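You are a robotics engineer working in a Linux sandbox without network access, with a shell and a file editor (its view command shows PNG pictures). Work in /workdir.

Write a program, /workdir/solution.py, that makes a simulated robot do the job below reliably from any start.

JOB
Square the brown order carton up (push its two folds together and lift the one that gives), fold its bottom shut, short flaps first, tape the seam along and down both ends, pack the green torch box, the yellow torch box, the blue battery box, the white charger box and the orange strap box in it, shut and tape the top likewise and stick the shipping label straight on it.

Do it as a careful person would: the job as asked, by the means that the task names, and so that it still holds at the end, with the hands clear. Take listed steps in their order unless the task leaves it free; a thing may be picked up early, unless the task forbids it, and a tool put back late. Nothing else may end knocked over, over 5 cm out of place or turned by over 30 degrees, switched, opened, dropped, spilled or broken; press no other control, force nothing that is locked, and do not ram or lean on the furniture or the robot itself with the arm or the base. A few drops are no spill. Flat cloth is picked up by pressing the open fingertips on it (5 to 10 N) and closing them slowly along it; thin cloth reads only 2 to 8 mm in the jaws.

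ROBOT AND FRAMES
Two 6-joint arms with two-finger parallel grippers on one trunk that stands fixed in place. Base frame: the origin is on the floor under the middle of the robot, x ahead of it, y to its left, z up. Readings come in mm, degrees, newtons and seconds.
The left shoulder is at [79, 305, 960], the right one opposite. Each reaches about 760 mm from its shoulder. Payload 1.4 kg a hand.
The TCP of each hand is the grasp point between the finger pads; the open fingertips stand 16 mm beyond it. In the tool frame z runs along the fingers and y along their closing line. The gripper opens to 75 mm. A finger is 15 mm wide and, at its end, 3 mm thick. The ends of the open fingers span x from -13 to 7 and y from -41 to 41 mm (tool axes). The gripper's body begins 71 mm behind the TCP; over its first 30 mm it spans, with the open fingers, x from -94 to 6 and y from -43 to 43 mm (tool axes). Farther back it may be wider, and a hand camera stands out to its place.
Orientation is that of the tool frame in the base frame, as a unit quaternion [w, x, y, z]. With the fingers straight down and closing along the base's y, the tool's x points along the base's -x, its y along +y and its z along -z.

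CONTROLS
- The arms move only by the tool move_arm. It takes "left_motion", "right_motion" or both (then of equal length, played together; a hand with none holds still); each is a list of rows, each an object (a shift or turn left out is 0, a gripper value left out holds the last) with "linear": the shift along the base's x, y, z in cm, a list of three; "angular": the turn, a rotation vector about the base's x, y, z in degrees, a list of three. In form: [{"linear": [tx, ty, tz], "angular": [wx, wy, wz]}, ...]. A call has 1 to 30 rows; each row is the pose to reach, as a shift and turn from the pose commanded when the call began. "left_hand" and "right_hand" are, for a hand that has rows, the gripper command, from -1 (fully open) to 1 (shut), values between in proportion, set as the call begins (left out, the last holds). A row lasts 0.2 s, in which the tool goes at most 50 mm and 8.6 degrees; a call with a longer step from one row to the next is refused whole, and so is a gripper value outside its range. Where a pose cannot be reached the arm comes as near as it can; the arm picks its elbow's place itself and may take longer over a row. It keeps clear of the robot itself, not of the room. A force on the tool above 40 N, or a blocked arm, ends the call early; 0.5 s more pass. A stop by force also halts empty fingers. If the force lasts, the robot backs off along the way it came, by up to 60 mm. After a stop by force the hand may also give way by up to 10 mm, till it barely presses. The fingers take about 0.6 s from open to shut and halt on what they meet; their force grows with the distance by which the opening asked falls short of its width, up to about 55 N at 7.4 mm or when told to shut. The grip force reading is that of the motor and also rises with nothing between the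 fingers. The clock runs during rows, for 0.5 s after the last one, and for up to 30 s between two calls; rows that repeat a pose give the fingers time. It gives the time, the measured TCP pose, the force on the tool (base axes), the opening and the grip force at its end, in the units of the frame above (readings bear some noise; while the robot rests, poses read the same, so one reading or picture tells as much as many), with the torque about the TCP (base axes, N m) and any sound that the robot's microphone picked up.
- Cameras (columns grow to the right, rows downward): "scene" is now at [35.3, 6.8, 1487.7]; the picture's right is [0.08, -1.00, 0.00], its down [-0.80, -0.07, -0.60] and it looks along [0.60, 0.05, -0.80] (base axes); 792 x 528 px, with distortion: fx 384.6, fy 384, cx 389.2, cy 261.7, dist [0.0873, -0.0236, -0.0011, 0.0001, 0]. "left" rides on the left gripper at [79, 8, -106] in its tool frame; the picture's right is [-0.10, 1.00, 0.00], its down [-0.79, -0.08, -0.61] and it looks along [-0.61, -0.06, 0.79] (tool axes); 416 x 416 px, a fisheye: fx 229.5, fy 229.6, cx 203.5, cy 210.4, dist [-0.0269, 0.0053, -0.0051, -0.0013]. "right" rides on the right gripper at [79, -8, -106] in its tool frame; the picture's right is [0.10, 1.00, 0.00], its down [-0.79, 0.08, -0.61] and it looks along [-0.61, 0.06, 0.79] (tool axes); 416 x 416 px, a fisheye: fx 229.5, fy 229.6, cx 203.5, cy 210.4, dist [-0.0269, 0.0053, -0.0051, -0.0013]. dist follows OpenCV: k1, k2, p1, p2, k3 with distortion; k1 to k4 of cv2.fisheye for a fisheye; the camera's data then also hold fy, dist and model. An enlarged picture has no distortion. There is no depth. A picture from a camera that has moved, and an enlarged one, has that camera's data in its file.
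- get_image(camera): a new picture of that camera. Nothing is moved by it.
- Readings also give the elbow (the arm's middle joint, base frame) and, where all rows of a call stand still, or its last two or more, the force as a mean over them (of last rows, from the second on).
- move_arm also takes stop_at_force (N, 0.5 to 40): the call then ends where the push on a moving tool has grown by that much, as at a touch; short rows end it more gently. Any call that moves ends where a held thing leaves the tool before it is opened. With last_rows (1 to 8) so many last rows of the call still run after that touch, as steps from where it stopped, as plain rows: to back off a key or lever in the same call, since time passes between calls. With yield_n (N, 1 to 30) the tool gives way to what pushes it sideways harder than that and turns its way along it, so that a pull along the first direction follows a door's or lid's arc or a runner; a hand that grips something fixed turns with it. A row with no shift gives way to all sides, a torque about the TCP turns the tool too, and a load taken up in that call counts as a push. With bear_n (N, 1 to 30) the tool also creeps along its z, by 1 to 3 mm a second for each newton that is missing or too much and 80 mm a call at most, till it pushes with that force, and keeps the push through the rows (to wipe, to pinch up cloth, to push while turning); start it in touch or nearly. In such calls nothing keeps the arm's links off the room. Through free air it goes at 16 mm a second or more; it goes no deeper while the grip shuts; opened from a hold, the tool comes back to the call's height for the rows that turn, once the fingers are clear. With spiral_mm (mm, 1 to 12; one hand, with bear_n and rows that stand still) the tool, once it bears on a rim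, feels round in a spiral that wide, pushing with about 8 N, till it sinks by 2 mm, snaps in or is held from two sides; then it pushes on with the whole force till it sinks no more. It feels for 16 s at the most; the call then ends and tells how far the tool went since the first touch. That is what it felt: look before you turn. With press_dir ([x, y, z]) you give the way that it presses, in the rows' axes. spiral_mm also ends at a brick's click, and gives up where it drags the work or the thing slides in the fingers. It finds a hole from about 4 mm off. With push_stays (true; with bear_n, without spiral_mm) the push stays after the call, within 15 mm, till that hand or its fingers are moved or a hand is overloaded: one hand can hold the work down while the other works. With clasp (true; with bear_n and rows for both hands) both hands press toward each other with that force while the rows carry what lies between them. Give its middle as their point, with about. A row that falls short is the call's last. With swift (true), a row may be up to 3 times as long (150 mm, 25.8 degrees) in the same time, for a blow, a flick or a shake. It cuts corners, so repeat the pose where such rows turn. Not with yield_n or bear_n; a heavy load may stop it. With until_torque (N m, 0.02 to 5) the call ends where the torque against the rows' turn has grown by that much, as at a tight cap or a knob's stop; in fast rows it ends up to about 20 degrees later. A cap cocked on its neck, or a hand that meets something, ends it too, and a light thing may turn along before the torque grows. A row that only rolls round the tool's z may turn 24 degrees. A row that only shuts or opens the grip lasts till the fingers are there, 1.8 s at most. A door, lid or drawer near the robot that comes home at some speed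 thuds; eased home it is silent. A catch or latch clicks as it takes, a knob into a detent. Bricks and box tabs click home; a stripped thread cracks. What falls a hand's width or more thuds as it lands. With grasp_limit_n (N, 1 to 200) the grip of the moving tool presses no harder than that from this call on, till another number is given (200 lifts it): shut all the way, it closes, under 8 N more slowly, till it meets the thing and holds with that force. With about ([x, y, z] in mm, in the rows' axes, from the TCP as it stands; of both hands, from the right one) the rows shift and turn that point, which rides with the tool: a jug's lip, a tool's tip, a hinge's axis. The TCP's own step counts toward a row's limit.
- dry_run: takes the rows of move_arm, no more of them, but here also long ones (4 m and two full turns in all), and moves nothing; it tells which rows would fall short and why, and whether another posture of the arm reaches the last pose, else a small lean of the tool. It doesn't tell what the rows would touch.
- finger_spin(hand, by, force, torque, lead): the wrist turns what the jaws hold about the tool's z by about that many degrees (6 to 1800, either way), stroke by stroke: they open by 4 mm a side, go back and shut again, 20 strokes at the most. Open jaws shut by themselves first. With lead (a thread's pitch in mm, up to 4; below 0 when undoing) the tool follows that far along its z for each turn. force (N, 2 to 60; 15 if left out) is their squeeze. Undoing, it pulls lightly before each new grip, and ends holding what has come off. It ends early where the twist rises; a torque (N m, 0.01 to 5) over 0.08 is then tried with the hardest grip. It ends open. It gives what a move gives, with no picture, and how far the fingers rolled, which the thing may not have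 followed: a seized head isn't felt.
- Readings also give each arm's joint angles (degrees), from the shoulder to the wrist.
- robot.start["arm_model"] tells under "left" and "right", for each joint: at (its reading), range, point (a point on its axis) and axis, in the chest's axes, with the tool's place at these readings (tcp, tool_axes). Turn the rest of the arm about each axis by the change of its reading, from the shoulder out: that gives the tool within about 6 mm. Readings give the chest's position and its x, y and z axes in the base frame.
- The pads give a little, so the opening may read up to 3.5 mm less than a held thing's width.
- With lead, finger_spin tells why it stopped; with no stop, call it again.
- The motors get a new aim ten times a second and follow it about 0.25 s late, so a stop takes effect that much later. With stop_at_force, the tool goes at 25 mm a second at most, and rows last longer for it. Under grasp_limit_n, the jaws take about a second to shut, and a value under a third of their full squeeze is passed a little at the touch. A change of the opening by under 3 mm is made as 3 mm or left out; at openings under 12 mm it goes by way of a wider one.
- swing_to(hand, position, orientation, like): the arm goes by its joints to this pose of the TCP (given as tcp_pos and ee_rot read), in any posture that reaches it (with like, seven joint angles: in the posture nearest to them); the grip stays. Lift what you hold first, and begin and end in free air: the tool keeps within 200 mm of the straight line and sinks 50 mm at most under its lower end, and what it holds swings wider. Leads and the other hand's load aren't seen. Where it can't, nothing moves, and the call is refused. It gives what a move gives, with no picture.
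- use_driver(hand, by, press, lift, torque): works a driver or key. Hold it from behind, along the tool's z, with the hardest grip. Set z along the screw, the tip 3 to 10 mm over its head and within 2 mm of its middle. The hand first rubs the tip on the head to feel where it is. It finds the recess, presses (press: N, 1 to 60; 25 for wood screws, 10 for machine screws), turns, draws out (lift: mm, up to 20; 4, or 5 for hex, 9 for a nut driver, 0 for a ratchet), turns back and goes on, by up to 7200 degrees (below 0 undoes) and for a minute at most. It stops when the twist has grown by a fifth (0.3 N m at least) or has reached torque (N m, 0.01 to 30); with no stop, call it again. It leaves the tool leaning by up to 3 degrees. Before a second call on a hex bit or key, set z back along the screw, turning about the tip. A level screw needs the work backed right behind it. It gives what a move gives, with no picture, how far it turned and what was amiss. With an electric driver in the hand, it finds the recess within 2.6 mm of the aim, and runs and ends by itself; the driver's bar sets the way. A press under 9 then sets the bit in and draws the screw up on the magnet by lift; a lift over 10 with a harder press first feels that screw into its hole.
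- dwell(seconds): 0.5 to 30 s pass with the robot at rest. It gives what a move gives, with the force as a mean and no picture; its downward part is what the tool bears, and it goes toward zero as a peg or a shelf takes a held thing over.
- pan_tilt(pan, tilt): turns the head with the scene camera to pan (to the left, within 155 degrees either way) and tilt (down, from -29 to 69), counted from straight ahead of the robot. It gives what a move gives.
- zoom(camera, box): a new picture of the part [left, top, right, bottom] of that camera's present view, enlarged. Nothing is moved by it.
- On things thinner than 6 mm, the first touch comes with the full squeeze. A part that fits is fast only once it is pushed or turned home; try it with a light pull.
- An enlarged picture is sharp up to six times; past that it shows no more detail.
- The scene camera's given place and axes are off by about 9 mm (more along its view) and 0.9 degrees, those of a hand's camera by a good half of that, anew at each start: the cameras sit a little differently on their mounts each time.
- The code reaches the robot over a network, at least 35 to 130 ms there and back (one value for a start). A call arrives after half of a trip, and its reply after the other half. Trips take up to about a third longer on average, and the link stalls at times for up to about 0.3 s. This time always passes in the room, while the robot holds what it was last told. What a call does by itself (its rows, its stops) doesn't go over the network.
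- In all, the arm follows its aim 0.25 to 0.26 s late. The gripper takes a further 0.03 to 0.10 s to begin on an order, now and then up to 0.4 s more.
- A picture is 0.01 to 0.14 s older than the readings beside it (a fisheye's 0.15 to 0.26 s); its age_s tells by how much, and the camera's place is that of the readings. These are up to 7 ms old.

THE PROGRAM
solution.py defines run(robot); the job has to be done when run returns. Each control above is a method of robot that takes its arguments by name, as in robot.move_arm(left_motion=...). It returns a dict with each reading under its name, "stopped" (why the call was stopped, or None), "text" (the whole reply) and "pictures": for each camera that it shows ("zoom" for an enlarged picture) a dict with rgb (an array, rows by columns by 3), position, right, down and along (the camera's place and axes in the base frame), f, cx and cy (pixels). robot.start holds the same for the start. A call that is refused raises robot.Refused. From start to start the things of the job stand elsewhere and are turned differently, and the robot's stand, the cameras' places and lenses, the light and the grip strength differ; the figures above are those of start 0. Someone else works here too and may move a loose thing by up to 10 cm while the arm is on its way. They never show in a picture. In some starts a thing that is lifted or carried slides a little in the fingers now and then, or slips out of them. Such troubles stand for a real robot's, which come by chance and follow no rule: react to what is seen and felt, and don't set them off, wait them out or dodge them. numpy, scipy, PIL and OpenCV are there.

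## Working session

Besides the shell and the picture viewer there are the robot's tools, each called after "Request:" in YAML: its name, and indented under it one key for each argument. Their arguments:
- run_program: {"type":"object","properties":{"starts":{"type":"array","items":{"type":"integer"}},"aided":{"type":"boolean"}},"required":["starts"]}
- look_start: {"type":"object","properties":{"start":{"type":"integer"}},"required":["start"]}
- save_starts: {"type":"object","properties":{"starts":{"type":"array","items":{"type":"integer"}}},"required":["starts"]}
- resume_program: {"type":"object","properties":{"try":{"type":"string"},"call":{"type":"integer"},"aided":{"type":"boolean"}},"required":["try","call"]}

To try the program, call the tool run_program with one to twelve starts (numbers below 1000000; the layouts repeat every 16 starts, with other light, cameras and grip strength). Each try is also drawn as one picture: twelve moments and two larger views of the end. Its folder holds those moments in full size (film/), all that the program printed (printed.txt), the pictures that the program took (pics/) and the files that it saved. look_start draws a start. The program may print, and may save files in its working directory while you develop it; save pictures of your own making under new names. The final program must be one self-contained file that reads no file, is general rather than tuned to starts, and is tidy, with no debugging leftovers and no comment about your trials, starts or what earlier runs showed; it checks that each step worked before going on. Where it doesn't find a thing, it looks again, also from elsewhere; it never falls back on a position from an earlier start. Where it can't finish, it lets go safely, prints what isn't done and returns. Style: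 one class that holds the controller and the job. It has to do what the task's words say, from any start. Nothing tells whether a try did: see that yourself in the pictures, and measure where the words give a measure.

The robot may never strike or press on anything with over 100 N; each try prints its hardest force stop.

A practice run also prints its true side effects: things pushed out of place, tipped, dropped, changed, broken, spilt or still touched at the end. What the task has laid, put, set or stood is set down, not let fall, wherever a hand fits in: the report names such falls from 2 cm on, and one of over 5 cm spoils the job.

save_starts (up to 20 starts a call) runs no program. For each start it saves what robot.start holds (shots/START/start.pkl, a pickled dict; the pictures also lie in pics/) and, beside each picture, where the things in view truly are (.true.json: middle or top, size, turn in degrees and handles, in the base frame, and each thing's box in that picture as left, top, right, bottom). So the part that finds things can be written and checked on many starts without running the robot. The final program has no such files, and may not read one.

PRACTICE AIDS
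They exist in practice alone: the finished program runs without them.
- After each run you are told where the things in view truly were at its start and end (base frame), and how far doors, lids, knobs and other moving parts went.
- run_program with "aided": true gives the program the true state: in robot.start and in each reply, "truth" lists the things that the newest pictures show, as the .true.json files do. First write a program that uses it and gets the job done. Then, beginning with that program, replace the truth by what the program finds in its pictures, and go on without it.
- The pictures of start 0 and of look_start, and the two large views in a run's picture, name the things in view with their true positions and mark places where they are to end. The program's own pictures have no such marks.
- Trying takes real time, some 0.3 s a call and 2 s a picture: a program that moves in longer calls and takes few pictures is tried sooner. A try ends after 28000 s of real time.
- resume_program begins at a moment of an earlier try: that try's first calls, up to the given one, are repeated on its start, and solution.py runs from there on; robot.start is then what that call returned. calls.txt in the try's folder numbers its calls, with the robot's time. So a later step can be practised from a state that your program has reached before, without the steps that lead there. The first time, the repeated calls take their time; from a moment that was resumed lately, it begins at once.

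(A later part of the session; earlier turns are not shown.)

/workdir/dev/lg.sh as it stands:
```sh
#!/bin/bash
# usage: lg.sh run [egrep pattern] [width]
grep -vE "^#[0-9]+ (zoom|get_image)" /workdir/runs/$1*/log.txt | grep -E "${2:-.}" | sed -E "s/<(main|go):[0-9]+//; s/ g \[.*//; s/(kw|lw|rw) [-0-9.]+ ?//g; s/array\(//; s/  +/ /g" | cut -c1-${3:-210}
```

```bash
cd /workdir; cat dev/harness.py 2>/dev/null | head -150; ls dev | tr '\n' ' '; cat tmp/p1.py; cat tmp/p2.py
```

```text
import pickle, base64, time, traceback, sys
np.set_printoptions(precision=1, suppress=True, linewidth=220)
class Dev(CartonPacker):
    def __init__(s, robot):
        super().__init__(robot); s.calls=0; s.truth={}; s.done=0; s.log=open('log.txt','w')
        if STATE: vars(s).update(pickle.loads(base64.b64decode(STATE)))
        else: s.note(robot.start)
        if isinstance(s.tint,dict): s.tint=s.tint['scene']; s.fresh=True
    def say(s,*a,loud=False):
        print('#%d'%s.calls,*a,file=s.log,flush=True)
        if loud or VERBOSE: print('#%d'%s.calls,*a)
    def save(s):
        d={k:v for k,v in vars(s).items() if k not in('robot','log')}; d['reading']={k:v for k,v in s.reading.items() if k not in('pictures','truth','arm_model','text')}
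        pickle.dump(d,open('state_%d.pkl'%s.calls,'wb'))
    def note(s,r):
        for t in r.get('truth') or []: s.truth[t['name'].replace('brown order ','')]=dict(t,call=s.calls)
    def where(s):
        f=sys._getframe(2); names=[]
        while f:
            if f.f_code.co_name not in('call','send','play','go','go_both','wrapped','work','run','<module>','<lambda>') and f.f_globals is globals(): names.append('%s:%d'%(f.f_code.co_name,f.f_lineno))
            f=f.f_back
        return '<'.join(names[:2])
    def call(s,control,**k):
        s.save(); s.calls+=1; r=super().call(control,**k); s.note(r)
        extra=[l for l in r['text'].split('\n') if not l.startswith(('clock','left_','right_','chest','head','stops so far','left joints','right joints')) and control=='move_arm']
        if extra: s.say('!',s.where(),extra,loud='heard' not in extra[0])
        if control in('zoom','get_image'): print('#%d'%s.calls,control,s.where(),s.brief(),file=s.log,flush=True)
        return r
    def brief(s):
        t={n:v for n,v in s.truth.items() if v['call']==s.calls}; c=t.get('carton')
        return (c and (c['centre'],c['yaw'],c['tilt'])), ' '.join('%s %g'%(''.join(w[0] if w!='back' else 'k' for w in n.split()[1:]),v['now']) for n,v in sorted(t.items()) if 'now' in v)
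    def play(s,rows,grip=None,**k):
        w=s.where(); super().play(rows,grip,**k)
        for h in rows: print('#%d'%s.calls,w,h[0],'p',s.tool(h)[:3,3],'lag',s.lag(h),'F',np.array(s.reading[h+'_ft_force']),'w',s.width(h),'q',solve(h,s.tool(h))[0].round().astype(int),file=s.log,flush=True)
        if any(w.startswith(k+':') or k=='fold_long_flap' and k in w for k in (PEEK or '').split(',') if k): s.peek(w)
    def peek(s,tag):
        # practice only: one more picture, to log the truth
        if not PEEK: return
        P=s.body()[:3,3]+Z*60; s.close_up(P,330); t=s.truth; g=t.get('red tape gun'); o=[]
        if s.load['right'] is not None and g and g['call']==s.calls and s.gun_grip is not None:
            G=s.tool('right')@inverse(s.gun_grip); o=['gun err',G[:3,3]-g['centre'],'roller',apply(inverse(s.rim()),apply(G,ROLLER)),g['yaw'],g['tilt']]
        s.say('peek',tag,s.brief(),*o,s.sounds.count('rip'),s.box_truth())
    def box_truth(s):
        b=s.true_body(); o=[]
        for k in GOODS:
            t=[v for n,v in s.truth.items() if n.startswith(k) and 'size' in v]
            if t and t[0]['call']==s.calls:
                p=np.array(t[0]['centre'])
                if s.load['left'] is not None and np.linalg.norm(p-s.tool('left')[:3,3])<70: o.append('%s HELD %s'%(k[0],apply(inverse(s.tool('left')),p)))
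                if b and np.abs(p-b[0])[:2].max()<125: o.append('%s %s y%d t%d'%(k[0],p-b[0]*(1,1,0),wrap(t[0]['yaw']-b[1]-90,180),t[0]['tilt']))
        return ' '.join(o)
    def true_body(s):
        t=s.truth; w=[t.get('carton %s wall'%n) for n in('left','right')]
        if all(w) and all(x['call']==s.calls for x in w):
            d=np.subtract(w[0]['centre'],w[1]['centre']); return np.mean([x['centre'] for x in w],0),np.degrees(np.arctan2(-d[0],d[1])),w[0]['now']
        c=t.get('carton')
        if c and c['call']==s.calls and not s.lying and s.shear>88:
            yaw=wrap(c['yaw']+90,180); u=rot(Z,yaw)@X; p=np.array(c['centre']); return p-u*91.5*np.sign(u@(p-s.body()[:3,3])),yaw,0
    def compare(s,name,args):
        key={'see_gun':('gun','red tape gun'),'see_label':('label','shipping label'),'see_box':(args and args[0],)*2}.get(name)
        if key:
            t=[v for n,v in s.truth.items() if n.startswith(key[1]) and 'size' in v]; P=s.poses[key[0]]
            if t: s.say(name,key[0],P[:3,3],'err',P[:3,3]-t[0]['centre'],'%.1f'%wrap(heading(P)-t[0]['yaw'],90),loud=t[0]['call']==s.calls and np.linalg.norm(P[:3,3]-t[0]['centre'])>5)
        elif name in('see_carton','see_tube'):
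            b=s.true_body(); s.say(name,s.place,'%.1f'%s.shear,b and ('err',s.body()[:3,3]-b[0],round(float(wrap(s.place[2]-b[1],180)),1),b[2]))
        elif name=='see_boards':
            t=s.truth.get('order board'); P=s.poses['order board']; B=s.poses['tools board']
            s.say('order',t and (P[:2,3]-t['centre'][:2],round(wrap(heading(P)-t['yaw'],180),1)),'tools',B[:2,3],round(heading(B),1),'label in board',apply(inverse(B),s.poses['label'][:3,3]),'card','card' in s.solids and s.solids['card'][0][0][:3,3])
    def steps(s):
        all_=super().steps()
        def wrap_step(i,name,step):
            def go():
                s.done=i; s.say('STEP',i,name,'t=%.0f'%s.reading['clock'])
                try: step()
                except RuntimeError as e: s.say('Trouble',repr(e)[12:],'<'.join('%s:%d'%(f.name,f.lineno) for f in traceback.extract_tb(e.__traceback__)[:0:-1] if f.name not in('play','go','wrapped','go_both','<lambda>')),loud=True); raise
                s.done=i+1; s.save()
            return name,go
        first=int(BEGIN) if BEGIN else s.done
        return [wrap_step(i,*x) for i,x in enumerate(all_) if first<=i<(int(UNTIL) if UNTIL else 99)]
def _moved(s,k,v):
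    r=CartonPacker.box_has_moved(s,k,v); s.say('moved?',k,r,loud=r); return r
Dev.box_has_moved=_moved
def _hook(name):
    def wrapped(s,*a,**k):
        r=getattr(CartonPacker,name)(s,*a,**k); s.compare(name,a); return r
    setattr(Dev,name,wrapped)
for _n in dir(CartonPacker):
    if _n.startswith('see_'): _hook(_n)
def main(c): c.work()
def run(robot):
    c=Dev(robot)
    try:
        if vars(c).pop('fresh',0): c.overview()
        main(c)
    except Exception as e: c.say('FAILED',repr(e),'<'.join('%s:%d'%(f.name,f.lineno) for f in traceback.extract_tb(e.__traceback__)[:-7:-1]),loud=True)
    c.save(); c.say('END step %d t=%.0f cpu=%.0f'%(c.done,c.reading['clock'],time.process_time()),loud=True)
    if not KEEP: robot.get_image(camera='scene'); robot.pan_tilt(pan=150,tilt=-29)
def _label(s,L,profile):
    r=CartonPacker.label_at(s,L,profile); t=s.truth.get('shipping label'); b=s.true_body()
    s.say('label_at',r[0][:3,3],'%.1f fit %.2f'%(heading(r[0]),r[1]),t and t['call']==s.calls and (t['centre'],t['yaw'],t['tilt']),b and (b[0],round(float(b[1]),1))); return r
Dev.label_at=_label
def _roll(s,*a,**k):
    r=CartonPacker.roll(s,*a,**k); s.say('ROLL',a[-1][:2],a[-1][3:] and a[-1][3],'->',r[0],[x for x in s.sounds if x]); return r
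Dev.roll=_roll
def _sight(s,*a,**k):
    CartonPacker.sight_gun(s,*a,**k); g=s.truth.get('red tape gun'); G=shifted(s.held_gun(),s.roller_error)
    s.say('ROLL sight',s.roller_error,g and g['call']==s.calls and ('centre err',G[:3,3]-g['centre'],g['yaw'],round(heading(G)),g['tilt'],round(float(np.degrees(np.arccos(G[2,2]))))))
Dev.sight_gun=_sight
def ends(c):
    """practice only: both hand cameras look at the end walls"""
    W=c.body(); goals={}
    for h,sd in SIDE.items():
        best=None
        for az,el,dist in itertools.product((20,35,50),(25,40),(230,270)):
            d=rot(Z,c.place[2]+sd*az)@vec(0,sd*np.cos(np.radians(el)),np.sin(np.radians(el))); wall=W[:3,3]+sd*125*rot(Z,c.place[2])@Y; eye=wall+dist*d
            for roll in range(0,360,30):
                R=frame(-d,rot(d,roll)@Z)@frame(vec(-0.45,0,0.89),X).T; T=pose(eye-R@vec(79,0,-106),R); r=min(c.room(h,T[None],c.obstacles(),0)[0],30)-0.2*az
                if best is None or r>best[0]: best=(r,T)
        goals[h]=best[1]
    for h in HANDS:
        c.travel(**{h:goals[h]},grip={h:75}); c.call('get_image',camera=h); c.park(h)
all.py build.py cards.json common.py ctl.py e1.py e10.py e11.py e12.py e13.py e14.py e15.py e16.py e17.py e18.py e19.py e2.py e20.py e21.py e22.py e23.py e24.py e25.py e26.py e27.py e28.py e29.py e2b.py e2c.py e3.py e30.py e31.py e32.py e33.py e34.py e35.py e36.py e3b.py e4.py e40.py e41.py e42.py e5.py e50.py e51.py e52.py e53.py e54.py e6.py e60.py e61.py e62.py e63.py e64.py e65.py e7.py e7b.py e8.py e9.py e9b.py e9c.py ed.py fl.sh geo.py harness.py held.py kin.py last.py layouts.py lg.sh mk.py off.py picn.py rl.sh sheet.py util.py exec(open('dev/layouts.py').read())
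def lagof(h,b,tilt,lean,F=21):
    R=b[:3,:3]@rot(X,-lean)@rot(Y,-tilt)@DOWN
    lt=apply(b,(0,129,0)); fold=apply(b,vec(0,-127,4)+rot(X,-22)@(0,-180,0)); s=F*unit(lt+4*Z-fold)
    if h=='left': T=at_tip(lt,R,x=6); P=loaded(h,T,(-2.5*Z-s*(1,1,.3),lt))
    else: T=pose(fold+R@(-2,-5,-7),R); P=loaded(h,T,(s,fold))
    return np.linalg.norm(P[:3,3]-T[:3,3]),min(solve(h,T)[1],solve(h,P)[1])
for s in range(16):
    c=Ideal(s); b=c.base_frame()
    print(s,b[:2,3].round(),'R',' '.join('%3.0f(%2.0f)'%lagof('right',b,t,l) for t,l in((20,18),(32,18),(44,18),(44,10),(52,18),(60,18))),' L',' '.join('%3.0f(%2.0f)'%lagof('left',b,t,8) for t in(20,30,40)))
exec(open('dev/layouts.py').read())
# joint deflections of the hard squeezes that were / were not blocked
for name,s,F,ok in (('S2',2,17,'ok'),('S2',2,19,'BLOCK'),('S0',0,19,'ok'),('S3',3,19,'ok'),('S1',1,19,'ok'),('S9',9,26,'ok')):
    c=Ideal(s); b=c.base_frame(); a=c.at_folds(b,22,0.001,(8,18)); p=c.at_folds(b,22,F,(8,18))
    print(name,F,ok,*[(solve(h,p[h])[0]-solve(h,a[h])[0]).round(1) for h in HANDS[::-1]],(p['right']-a['right'])[:3,3].round())
```

```bash
cd /workdir; bash dev/lg.sh 120_start18 'pop|squeeze|feel|Trouble|see_tube|see_carton|STEP|!' 190 | sed -n '8,75p'
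```

```text
#54 feel_down:711<pop:1098 l p [428.3 372.7 768.3] lag [-0.9 -0.4 -2.3] F [0.2 0.6 0.6] w 0.0 q [-14 31 117 12 83 -2]
#54 feel_down:711<pop:1098 r p [502.8 -88.1 774.1] lag [ 0.9 -0.9 -2.5] F [-1.1 0.3 0.5] w 0.0 q [25 47 88 21 92 16]
#55 feel_down:716<pop:1098 l p [428.6 373. 765.1] lag [-1.2 -0.7 -2.1] F [-0.8 0.4 1. ] w 0.0 q [-14 32 117 11 83 -2]
#55 feel_down:716<pop:1098 r p [502.3 -88.6 771.5] lag [ 1.4 -0.4 -2.9] F [-0.4 -0.9 0. ] w 0.0 q [25 47 88 21 93 16]
#56 feel_down:716<pop:1098 l p [429.3 372.6 762.6] lag [-2. -0.3 -2.6] F [0.4 1.2 0.9] w 0.0 q [-14 32 118 11 83 -2]
#56 feel_down:716<pop:1098 r p [503.1 -88.3 769.2] lag [ 0.6 -0.7 -3.6] F [-0.9 -0.5 0.5] w 0.0 q [25 48 88 20 93 16]
#57 feel_down:716<pop:1098 l p [429.1 373. 759.6] lag [-1.8 -0.7 -2.6] F [0.4 0. 0.9] w 0.0 q [-14 33 118 10 83 -2]
#57 feel_down:716<pop:1098 r p [503.1 -87.1 765.3] lag [ 0.6 -1.9 -2.7] F [1.5 0.2 0.1] w 0.0 q [25 48 88 20 92 16]
#58 feel_down:716<pop:1098 l p [428.4 372.6 757.3] lag [-1.1 -0.3 -3.3] F [-0.3 -0.6 1.2] w 0.0 q [-14 33 118 9 83 -2]
#58 feel_down:716<pop:1098 r p [503.3 -89. 761.9] lag [ 0.5 0. -2.3] F [2.2 1.3 0.2] w 0.0 q [25 49 88 20 92 15]
#59 feel_down:716<pop:1098 l p [428.4 372.7 757.1] lag [-1.1 -0.4 -6.1] F [-1.4 0.2 4.3] w 0.0 q [-14 33 118 9 83 -2]
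#59 feel_down:716<pop:1098 r p [502.9 -88.5 761.3] lag [ 0.9 -0.5 -4.7] F [-2.7 -1.4 2.1] w 0.0 q [25 49 88 19 92 16]
#60 feel_down:716<pop:1098 r p [502.8 -88.2 761.1] lag [ 1. -0.8 -7.5] F [-1.8 0.3 2.3] w 0.0 q [25 49 88 19 92 16]
#61 squeeze:1093<pop:1099 l p [429.1 355.1 757.9] lag [ -6.4 -36. -2.2] F [-1.9 8.1 4. ] w 0.0 q [-13 33 118 10 80 0]
#61 squeeze:1093<pop:1099 r p [498.5 -64.5 763.8] lag [-5.6 38.6 9.5] F [ 0.4 -5.3 0.7] w 0.0 q [26 49 88 17 89 17]
#62 squeeze:1093<pop:1100 l p [425.6 355.2 761.7] lag [ 6.1 -35.2 10.7] F [-1.3 7.3 -1.6] w 0.0 q [-13 32 118 11 80 0]
#62 squeeze:1093<pop:1100 r p [499.2 -55.2 819.1] lag [-3.7 50.1 1.7] F [ 0.9 -7.9 0.6] w 0.0 q [ 36 47 79 31 117 16]
#63 squeeze:1093<pop:1103 l p [377.8 358.1 757.8] lag [-11.8 -36.8 -3.4] F [-1.1 6.5 4.4] w 0.0 q [-15 27 128 9 77 -12]
#63 squeeze:1093<pop:1103 r p [388.8 -59.2 816.5] lag [ 5.7 49.7 4.8] F [ 1.9 -5.5 0.3] w 0.0 q [ 43 40 89 46 116 39]
#64 ! squeeze:1093<pop:1105 ['stopped in row 18 (right hand): the arm was blocked (hand on something outside); the commanded pose is now the measured one']
#64 Trouble ('stopped in row 18 (right hand): the arm was blocked (hand on something outside); the commanded pose is now the measured one') squeeze:1093<pop:1105<square_up:1119
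#69 STEP 2 square the carton up t=109
#70 see_tube [387.2 138.4 3.2] 2.0 None
#73 see_carton [387.4 137. 3.3] 2.0 None
#74 feel_down:711<pop:1098 l p [371.7 358.7 767.8] lag [ 2.6 11.5 -1.9] F [0.1 1.1 0.2] w 0.0 q [-16 24 131 8 77 -9]
#74 feel_down:711<pop:1098 r p [401.1 -83.9 772.9] lag [ -2.8 -14.6 -1.3] F [-0.2 -0.6 0.2] w 0.0 q [ 30 33 113 12 93 29]
#75 feel_down:716<pop:1098 l p [372.4 358.7 765. ] lag [ 1.8 11.5 -2.1] F [-0.4 0.6 0.2] w 0.0 q [-16 24 131 8 77 -9]
#75 feel_down:716<pop:1098 r p [401.9 -83.8 770.7] lag [ -3.6 -14.7 -2.1] F [-0.1 -0.4 0.7] w 0.0 q [ 30 33 113 12 93 29]
#76 feel_down:716<pop:1098 l p [371.9 358.8 761.9] lag [ 2.3 11.4 -2. ] F [-0.4 0.2 0.6] w 0.0 q [-16 25 131 7 77 -9]
#76 feel_down:716<pop:1098 r p [401.8 -83.6 768.2] lag [ -3.6 -15. -2.6] F [-0.9 -0.6 0.3] w 0.0 q [ 30 34 113 11 93 29]
#77 feel_down:716<pop:1098 l p [371.8 359.1 758.6] lag [ 2.4 11.1 -1.7] F [1.4 1.1 1.1] w 0.0 q [-16 25 131 6 77 -9]
#77 feel_down:716<pop:1098 r p [401.3 -84.1 764.3] lag [ -3. -14.4 -1.6] F [-0.7 -0.4 1. ] w 0.0 q [ 30 34 113 11 93 29]
#78 feel_down:716<pop:1098 l p [371.2 359.2 757.1] lag [ 3. 11. -3.2] F [-0.9 0. 3.1] w 0.0 q [-16 25 131 6 77 -9]
#78 feel_down:716<pop:1098 r p [402. -83.8 762. ] lag [ -3.7 -14.8 -2.4] F [-1. 0.2 0.8] w 0.0 q [ 30 35 113 10 93 29]
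#79 feel_down:716<pop:1098 l p [371.2 359.3 756.9] lag [ 3. 10.9 -6. ] F [-1.8 -0.3 4.6] w 0.0 q [-16 25 131 6 77 -9]
#79 feel_down:716<pop:1098 r p [402.3 -83.5 760.9] lag [ -4. -15. -4.3] F [-0.1 -0.4 2.8] w 0.0 q [ 30 35 113 10 93 29]
#80 squeeze:1093<pop:1099 l p [369.8 351.6 756.8] lag [-11.2 -33.8 -2.1] F [-1.6 10.1 5. ] w 0.0 q [-16 25 132 6 76 -8]
#80 squeeze:1093<pop:1099 r p [403.2 -72.3 764. ] lag [ 1. 35.8 14.1] F [-1.1 -8.6 2.3] w 0.0 q [ 31 35 113 9 91 30]
#81 squeeze:1093<pop:1100 l p [368. 350.7 761.3] lag [ -1.3 -32. 8.1] F [-0.2 9.4 -2.9] w 0.0 q [-15 24 132 7 77 -8]
#81 squeeze:1093<pop:1100 r p [404.3 -58.2 818.1] lag [ 1.1 42.9 2.4] F [-0.7 -9.7 0.7] w 0.0 q [ 41 40 88 43 114 35]
#82 squeeze:1093<pop:1103 l p [376.8 349.7 756.8] lag [-10.5 -32.1 -2.5] F [-2.1 8.3 6.4] w 0.0 q [-15 27 128 9 76 -10]
#82 squeeze:1093<pop:1103 r p [397.1 -61. 815.9] lag [-2.6 46.1 5. ] F [ 2.1 -6.7 0.5] w 0.0 q [ 42 40 90 43 116 39]
#83 ! squeeze:1093<pop:1105 ['stopped in row 18 (right hand): the arm was blocked (hand on something outside); the commanded pose is now the measured one']
#83 Trouble ('stopped in row 18 (right hand): the arm was blocked (hand on something outside); the commanded pose is now the measured one') squeeze:1093<pop:1105<square_up:1119
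#88 STEP 2 square the carton up t=152
#89 see_tube [388.8 128.9 2.8] 2.0 None
#92 see_carton [389. 127.8 2.8] 2.0 None
#93 feel_down:711<pop:1098 l p [376.3 345.1 766.7] lag [ 1.4 16.4 -0.9] F [1. 0.3 0.7] w 0.0 q [-14 24 131 7 76 -8]
#93 feel_down:711<pop:1098 r p [401.2 -94.1 773.1] lag [ -3.2 -13.7 -1.4] F [ 0.1 0.4 -0.2] w 0.0 q [ 29 32 114 12 92 28]
#94 feel_down:716<pop:1098 l p [376.8 345.6 764.5] lag [ 0.8 15.9 -1.7] F [-0.2 0. 1.8] w 0.0 q [-14 24 131 7 76 -8]
#94 feel_down:716<pop:1098 r p [401.2 -94.3 769.5] lag [ -3.2 -13.5 -0.8] F [0.6 0.2 0.1] w 0.0 q [ 29 33 114 12 92 28]
#95 feel_down:716<pop:1098 l p [376.8 345.6 764.2] lag [ 0.8 15.9 -4.4] F [-1.6 -0.2 3.9] w 0.0 q [-14 24 131 7 76 -8]
#95 feel_down:716<pop:1098 r p [401.2 -94. 766.7] lag [ -3.2 -13.8 -1. ] F [-0.6 -0.6 -0.3] w 0.0 q [ 29 33 114 11 92 28]
#96 feel_down:716<pop:1098 r p [402.1 -94.1 763.5] lag [ -4.2 -13.7 -0.8] F [-1.1 -0.1 -0.4] w 0.0 q [ 29 34 114 10 92 28]
#97 feel_down:716<pop:1098 r p [402.9 -93.6 761.4] lag [ -5. -14.2 -1.7] F [-0.6 0.8 0.5] w 0.0 q [ 29 34 114 10 92 28]
#98 feel_down:716<pop:1098 r p [403. -93.3 760.7] lag [ -5.1 -14.5 -4. ] F [ 0.1 -0.3 2.7] w 0.0 q [ 29 34 114 10 92 28]
#99 squeeze:1093<pop:1099 l p [373.7 309.3 766. ] lag [-11.3 2.3 -4.4] F [-0.6 2.7 2.9] w 0.0 q [-12 25 131 7 69 -5]
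#99 squeeze:1093<pop:1099 r p [402.6 -64.7 763.9] lag [ 1.8 17.2 13.4] F [-0.8 -4.9 -0.1] w 0.0 q [ 31 35 114 6 88 30]
#100 squeeze:1093<pop:1100 l p [373.6 306.4 775.4] lag [-3.1 6. 1. ] F [0.6 1.9 0.7] w 0.0 q [-12 23 131 9 68 -5]
#100 squeeze:1093<pop:1100 r p [402.7 -45.7 811.2] lag [ 3.3 19.4 9.3] F [ 0.1 -3.8 -0.8] w 0.0 q [ 41 39 91 39 111 35]
#101 squeeze:1093<pop:1103 l p [371.6 303. 765.9] lag [-4. 8.7 -4.4] F [0.3 2.5 4.9] w 0.0 q [-11 26 129 11 68 -7]
#101 squeeze:1093<pop:1103 r p [397.1 -20.3 814.9] lag [-2.5 -7.1 6.1] F [0.3 0.4 0.2] w 0.0 q [ 43 38 92 36 109 40]
#102 squeeze:1093<pop:1105 l p [347.5 248.5 772.1] lag [ 2. 14.9 -0.7] F [-0.9 0.3 -0.1] w 0.0 q [ -8 28 131 13 55 -3]
#102 squeeze:1093<pop:1105 r p [404.2 54.5 835.8] lag [-2.6 -9.3 1. ] F [-0.6 -1.2 1. ] w 0.0 q [ 46 38 90 25 100 44]
#103 squeeze:1093<pop:1106 l p [359.4 283.8 766.2] lag [10.3 30.5 -4.6] F [ 0. -2.6 2.6] w 0.0 q [-10 27 130 13 64 -5]
#103 squeeze:1093<pop:1106 r p [394.5 12.6 864.3] lag [ -3.3 -11.1 3.5] F [ 0.5 -0.3 0.6] w 0.0 q [ 45 37 82 45 106 43]
#108 see_tube [386.3 164.4 2.4] 2.0 None
#108 Trouble ('the carton is not square') square_up:1142
```

```bash
cd /workdir; for s in 20 26 30; do echo == $s; bash dev/lg.sh 120_start$s 'pop|squeeze|feel|square_up|see_tube' 150 | tail -n 17; done
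```

```text
== 20
#63 squeeze:1093<pop:1100 l p [496.7 202.1 763.4] lag [ 9.6 -41.1 19.8] F [ 0.7 6.8 -2.2] w 0.0 q [10 43 98 18 86 16]
#63 squeeze:1093<pop:1100 r p [ 531.1 -215.1 815.5] lag [ 0.7 47.5 -4.1] F [-0.9 -7.3 0.5] w 0.0 q [ 17 42 89 25 110 4]
#64 squeeze:1093<pop:1103 l p [381.2 206.4 760.7] lag [ 2.4 -34.4 5. ] F [-2. 8.1 4.1] w 0.0 q [ 12 26 130 3 86 15]
#64 squeeze:1093<pop:1103 r p [ 388.3 -212.9 812.5] lag [ 7.9 37.7 1.8] F [ 1.1 -5.9 -0.9] w 0.0 q [ 24 23 119 24 113 18]
#65 squeeze:1093<pop:1105 l p [381.3 202.9 761.5] lag [ 3.2 -83.5 26.3] F [-0.9 16.4 3.3] w 0.0 q [ 13 26 130 4 85 15]
#65 squeeze:1093<pop:1105 r p [ 388.4 -209.7 814. ] lag [17. 96.3 7.3] F [ 0.2 -16.7 1.7] w 0.0 q [ 24 23 119 25 112 18]
#66 squeeze:1093<pop:1106 l p [381.6 207. 760.6] lag [ 2.9 -34.1 5.4] F [0. 7.8 3.9] w 0.0 q [ 12 26 130 4 86 14]
#66 squeeze:1093<pop:1106 r p [ 384.4 -200.9 862.7] lag [ 9.1 58. 0.1] F [ 0.6 -9.3 0.9] w 0.0 q [ 26 19 111 39 114 21]
#67 squeeze:1093<pop:1105 l p [381.5 201.1 761.6] lag [ 2.2 -90.7 31. ] F [ 0.5 19.4 2.4] w 0.0 q [ 13 26 130 3 85 15]
#67 squeeze:1093<pop:1105 r p [ 388. -205.3 815.2] lag [ 18.3 102.9 8.6] F [ -0.8 -18.2 4.3] w 0.0 q [ 24 22 119 25 111 18]
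#68 squeeze:1093<pop:1106 l p [381.3 205.8 760.6] lag [ 3.2 -32.8 5.4] F [0.7 6.5 2.8] w 0.0 q [ 12 26 130 3 86 15]
#68 squeeze:1093<pop:1106 r p [ 387.5 -183.4 863.5] lag [ 5.7 39.4 -0.6] F [ 0.2 -6.4 2. ] w 0.0 q [ 27 18 111 37 111 22]
#70 square_up:1135<succeeds:1893 l p [408.6 44.1 765.1] lag [ 0.7 -5.8 7.6] F [ 0.4 2.4 -0.6] w 0.0 q [ 18 48 128 -46 47 49]
#70 square_up:1135<succeeds:1893 r p [ 410.5 -117.5 884.7] lag [ 1.1 16.1 -4.1] F [-0.8 -3.7 0. ] w 0.0 q [ 36 32 86 55 117 31]
#72 square_up:1138<succeeds:1893 l p [409.2 83.4 825.9] lag [1. 1. 2.2] F [-0.5 -0.2 -0.4] w 0.0 q [ 23 24 118 9 76 31]
#72 square_up:1138<succeeds:1893 r p [ 412.4 -310. 920. ] lag [-0.3 -0.7 1. ] F [0.4 0. 0.1] w 0.0 q [ 6 11 108 42 106 1]
#73 see_tube [414.5 -97.2 0.2] 94.6 ('err', [ 0. , -1.2, -0.3]), -0.0, 94.3)
== 26
#60 feel_down:716<pop:1098 r p [566. -90.1 755.9] lag [ 0.1 -0.5 -3.2] F [-0.9 0.1 -0.1] w 0.0 q [22 54 83 8 93 11]
#61 feel_down:716<pop:1098 r p [566.2 -89.7 755.5] lag [-0.1 -0.9 -5.8] F [-1.7 -0.8 2. ] w 0.0 q [22 54 83 8 93 11]
#62 squeeze:1093<pop:1099 l p [475.8 351.6 759.4] lag [ -1.5 -39.5 -2. ] F [-0.7 6.6 3.9] w 0.0 q [-11 39 105 15 82 4]
#62 squeeze:1093<pop:1099 r p [560.4 -69.5 758.1] lag [-12.8 45.8 7.5] F [-0.2 -7. 0.8] w 0.0 q [24 54 83 7 90 13]
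#63 squeeze:1093<pop:1100 l p [474.2 351.8 762.9] lag [ 9.6 -39.1 13. ] F [-1. 7.5 -2. ] w 0.0 q [-11 39 105 17 82 4]
#63 squeeze:1093<pop:1100 r p [560.9 -61.5 812.5] lag [-9. 57.3 2.7] F [ 0.9 -9.3 0.7] w 0.0 q [ 33 50 80 13 116 5]
#64 squeeze:1093<pop:1103 l p [377.8 358.1 758.6] lag [-11.6 -40. -2.5] F [-0.8 8.1 4.2] w 0.0 q [-15 27 128 9 78 -12]
#64 squeeze:1093<pop:1103 r p [386.9 -66.9 811.8] lag [ 7.9 54. 4.8] F [ 1. -7.4 -0.9] w 0.0 q [ 43 40 90 46 116 38]
#65 squeeze:1093<pop:1105 l p [376.6 354.2 758.4] lag [-31.1 -88.4 8.9] F [-1.2 17.4 3.2] w 0.0 q [-15 27 128 10 77 -12]
#65 squeeze:1093<pop:1105 r p [386.4 -58.3 813.8] lag [ 15.5 122.6 19.8] F [ -0.6 -16.6 3.3] w 0.0 q [ 43 40 90 45 115 39]
#66 squeeze:1093<pop:1106 l p [378.1 358.6 758.4] lag [-10.5 -39. -1.9] F [-1.2 7.6 2.8] w 0.0 q [-15 27 128 9 78 -12]
#66 squeeze:1093<pop:1106 r p [387. -35.8 863.8] lag [ 4.1 51.9 -0.2] F [-0.8 -6. 3.3] w 0.0 q [ 45 38 80 55 114 41]
#68 square_up:1135<succeeds:1893 l p [406.7 191.9 763.4] lag [-0.5 -3.9 5.3] F [ 0.3 1.3 -1.3] w 0.0 q [ -7 45 126 -17 31 19]
#68 square_up:1135<succeeds:1893 r p [408.3 31.9 886.8] lag [-1.3 17. -8.7] F [-0.9 -2.7 1.5] w 0.0 q [ 53 49 59 63 128 44]
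#70 square_up:1138<succeeds:1893 l p [409.2 232.8 826.5] lag [1.1 0.8 0.5] F [ 0.3 -0.3 0. ] w 0.0 q [ -1 20 122 16 65 8]
#70 square_up:1138<succeeds:1893 r p [ 411.4 -161.5 917.8] lag [0.3 0.3 2.2] F [1.1 1.4 0.1] w 0.0 q [ 29 22 93 54 112 24]
#71 see_tube [416.2 54.3 2.5] 94.5 ('err', [ 0.7, -0.2, -0.3]), 0.0, 94.4)
== 30
#60 feel_down:716<pop:1098 r p [ 379.7 -221.4 755.3] lag [-0.8 0. -1.5] F [0.1 0.1 0.9] w 0.0 q [ 12 26 132 2 91 13]
#61 feel_down:716<pop:1098 r p [ 379.8 -221.7 755.1] lag [-1. 0.3 -4.3] F [ 0. -0.1 4.3] w 0.0 q [ 12 26 132 2 91 13]
#62 squeeze:1093<pop:1099 l p [374.4 229.1 756. ] lag [ -1.3 -30.1 3. ] F [-1.3 7.7 4.5] w 0.0 q [ 8 25 133 1 84 11]
#62 squeeze:1093<pop:1099 r p [ 378.9 -203.6 757.2] lag [ 4.5 33.1 7.4] F [ 0.2 -7.5 2.3] w 0.0 q [ 14 26 132 1 87 14]
#63 squeeze:1093<pop:1100 l p [374.1 230.5 760.7] lag [ 7.1 -33.8 14.1] F [-0.1 7.6 -1.7] w 0.0 q [ 8 24 133 3 84 11]
#63 squeeze:1093<pop:1100 r p [ 378.8 -195.9 812.4] lag [14.1 48.8 0.2] F [-0.5 -8.5 0.3] w 0.0 q [ 28 24 118 27 115 21]
#64 squeeze:1093<pop:1103 l p [378.6 232.5 755.9] lag [ 2.2 -34. 3.4] F [-0.8 6.1 4.9] w 0.0 q [ 8 26 132 3 84 10]
#64 squeeze:1093<pop:1103 r p [ 382. -193.4 811.9] lag [15.1 46.4 0.8] F [-1.3 -8.9 0.2] w 0.0 q [ 28 25 116 28 115 22]
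#65 squeeze:1093<pop:1105 l p [378.6 229.4 756.6] lag [ -0.3 -81.5 21.6] F [-1.4 17.7 3.3] w 0.0 q [ 8 26 132 3 84 10]
#65 squeeze:1093<pop:1105 r p [ 383.6 -186.2 811.2] lag [ 23.7 103.9 10.9] F [ -1. -17.6 3.1] w 0.0 q [ 28 25 116 28 113 22]
#66 squeeze:1093<pop:1106 l p [378.7 232.8 755.7] lag [ 3.1 -33.4 3.9] F [-1.8 7.1 3.9] w 0.0 q [ 8 26 131 3 85 10]
#66 squeeze:1093<pop:1106 r p [ 384.3 -163.8 860.3] lag [ 9.5 47.7 0.8] F [-0.2 -7.1 2.8] w 0.0 q [ 30 21 108 40 113 25]
#68 square_up:1135<succeeds:1893 l p [408.1 62.2 759.8] lag [ 0.9 -5.7 7.6] F [ 0.4 3. -0.6] w 0.0 q [ 15 48 128 -45 45 47]
#68 square_up:1135<succeeds:1893 r p [ 410.3 -101. 883.9] lag [ 1.2 17.8 -5.9] F [-1.3 -4. 1.7] w 0.0 q [ 37 34 83 58 117 33]
#70 square_up:1138<succeeds:1893 l p [408.7 102.1 820.2] lag [1.5 0.2 3.2] F [ 0.7 -0.7 -0.7] w 0.0 q [ 20 24 120 8 74 29]
#70 square_up:1138<succeeds:1893 r p [ 411.6 -291.6 917.8] lag [ 0.4 -1.2 0.8] F [-0.7 1.2 0.2] w 0.0 q [ 9 11 107 43 107 3]
#71 see_tube [413. -75.4 1. ] 94.9 ('err', [-0. , -0.9, -0.3]), 0.1, 94.3)
```

```bash
cd /workdir; for r in 120_start26 120_start30; do echo == $r; bash dev/lg.sh $r 'fold_|see_carton|Trouble|STEP [3-6]|!' 170 | sed -n '/STEP 3/,/Trouble/p' | head -24; done; ls runs | grep -E "^1(0|1)[0-9]" | tr '\n' ' '
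```

```text
== 120_start26
#71 STEP 3 stand it bottom up t=123
#74 see_carton [416.1 53.8 2.3] 94.6 ('err', [ 0.6, -0.7, -0.3]), -0.2, 94.4)
#78 see_carton [423.2 132.8 0.7] 92.8 ('err', [ 1.2, -0.2, -0.1]), 0.2, 93.8)
#81 see_carton [423. 133. 0.6] 92.6 ('err', [ 1. , 0. , -0.1]), 0.1, 93.8)
#86 see_carton [500.8 30.4 -2.9] 92.3 ('err', [ 4.3, 0.4, -0.8]), -0.4, 91.5)
#86 STEP 4 bring it within reach t=160
#89 see_carton [500.5 30.4 -2.8] 92.0 ('err', [ 4. , 0.4, -0.8]), -0.3, 91.5)
#93 see_carton [427.4 25.6 5.8] 87.9 ('err', [ 2.4, -0.4, -0.8]), 0.3, 87.9)
#93 STEP 5 fold the bottom shut t=175
#96 see_carton [427.6 25.7 5.6] 88.0 ('err', [ 2.6, -0.3, -0.8]), 0.1, 87.9)
#97 fold_flaps:1314<succeeds:1893 l p [329.4 125.1 965.5] lag [-12.8 -3.5 -14.7] F [-1.9 5. 6.4] w 63.8 q [ 7 -13 144 -2 24 -37]
#97 fold_flaps:1314<succeeds:1893 r p [382.1 -84.1 975.1] lag [-9.8 10.3 -7. ] F [ 0.1 -4. 3.5] w 0.0 q [ 19 11 101 48 42 -65]
#98 fold_flaps:1316<succeeds:1893 l p [338.5 113.4 937.9] lag [-20.9 6.6 -34.2] F [0.3 0.9 6.9] w 63.8 q [ 10 -6 148 -16 27 -33]
#98 fold_flaps:1316<succeeds:1893 r p [466.7 -61. 937.4] lag [ -1.2 -8. -23.4] F [-1.2 0.5 3.8] w 0.0 q [ 19 31 81 49 44 -65]
#99 fold_flaps:1319<succeeds:1893 l p [382.6 113.5 957.4] lag [ -7.8 10.5 -50.8] F [-0.5 -0.6 11.4] w 47.3 q [ 4 11 140 -30 28 69]
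#100 see_carton [448.1 24.7 9.4] 88.0 ('err', [-0.9, -4.3, 0.2]), 0.4, 88.8)
#101 ! fold_flaps:1325<succeeds:1893 ['right hand out of reach, approached as far as the arm can: row 10 (row 10: joint 4 at its end (1 is at the shoulder); short by 13.0
#101 Trouble ('right hand out of reach, approached as far as the arm can') fold_flaps:1325
== 120_start30
#71 STEP 3 stand it bottom up t=119
#74 see_carton [412.2 -75.5 0.9] 94.3 ('err', [-0.8, -1. , -0.3]), 0.0, 94.3)
#79 see_carton [379. -1.2 2.3] 85.9 ('err', [ 1. , -1.2, -0.8]), -0.0, 86.0)
#79 STEP 4 bring it within reach t=141
#82 see_carton [379.3 -1.1 2.5] 85.8 ('err', [ 1.3, -1.1, -0.8]), 0.2, 86.0)
#86 see_carton [427.8 -2.9 3.7] 87.0 ('err', [ 0.8, -0.9, -0.8]), 1.0, 87.5)
#86 STEP 5 fold the bottom shut t=155
#89 see_carton [428.1 -2.6 3.4] 87.1 ('err', [ 1.1, -0.6, -0.8]), 0.7, 87.5)
#90 fold_flaps:1314<succeeds:1893 l p [330.6 98.9 965. ] lag [-10.3 -1.4 -15.3] F [-2.4 5.5 4.1] w 64.0 q [ 12 -10 143 -6 26 -33]
#90 fold_flaps:1314<succeeds:1893 r p [ 377.3 -111.6 972.7] lag [-7.7 11.5 -3.8] F [-0.1 -4.5 3.5] w 0.0 q [ 15 9 104 50 41 -68]
#91 fold_flaps:1316<succeeds:1893 l p [341.9 91. 932.6] lag [-21.3 5.4 -30.7] F [1.2 1.1 6.1] w 64.0 q [ 14 -3 146 -19 29 -30]
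#91 fold_flaps:1316<succeeds:1893 r p [438.3 -90.6 946.2] lag [ 25.4 -7.7 -31.1] F [-6.8 -3.9 8.5] w 0.0 q [ 16 27 85 54 41 -66]
#92 ! fold_flaps:1319<succeeds:1893 ['stopped in row 16 (left hand): the held thing left the tool; the commanded pose is now the measured one']
#93 fold_flaps:1319<succeeds:1893 l p [396.2 88.8 950. ] lag [-19.3 9.4 -46.3] F [-0.9 0.7 10.8] w 48.4 q [ 8 15 136 -31 32 65]
#94 see_carton [463.2 -0.9 6.4] 87.1 ('err', [-2.3, -7.9, 0.2]), -0.1, 90.2)
#95 ! fold_flaps:1325<succeeds:1893 ['right hand out of reach, approached as far as the arm can: row 11 (row 11: joint 4 at its end (1 is at the shoulder); short by 24.0 
#95 Trouble ('right hand out of reach, approached as far as the arm can') fold_flaps:1325
100_start9 101_start0 101_start1 101_start2 101_start3 102_start0 102_start1 102_start2 102_start3 103_start1 104_start1 105_start1 106_start1 107_start1 108_start1 109_start1 110_start1 111_start1 112_start1 113_start1 114_start2 115_start2 116_start2 117_start2 118_start1 119_start3 
```

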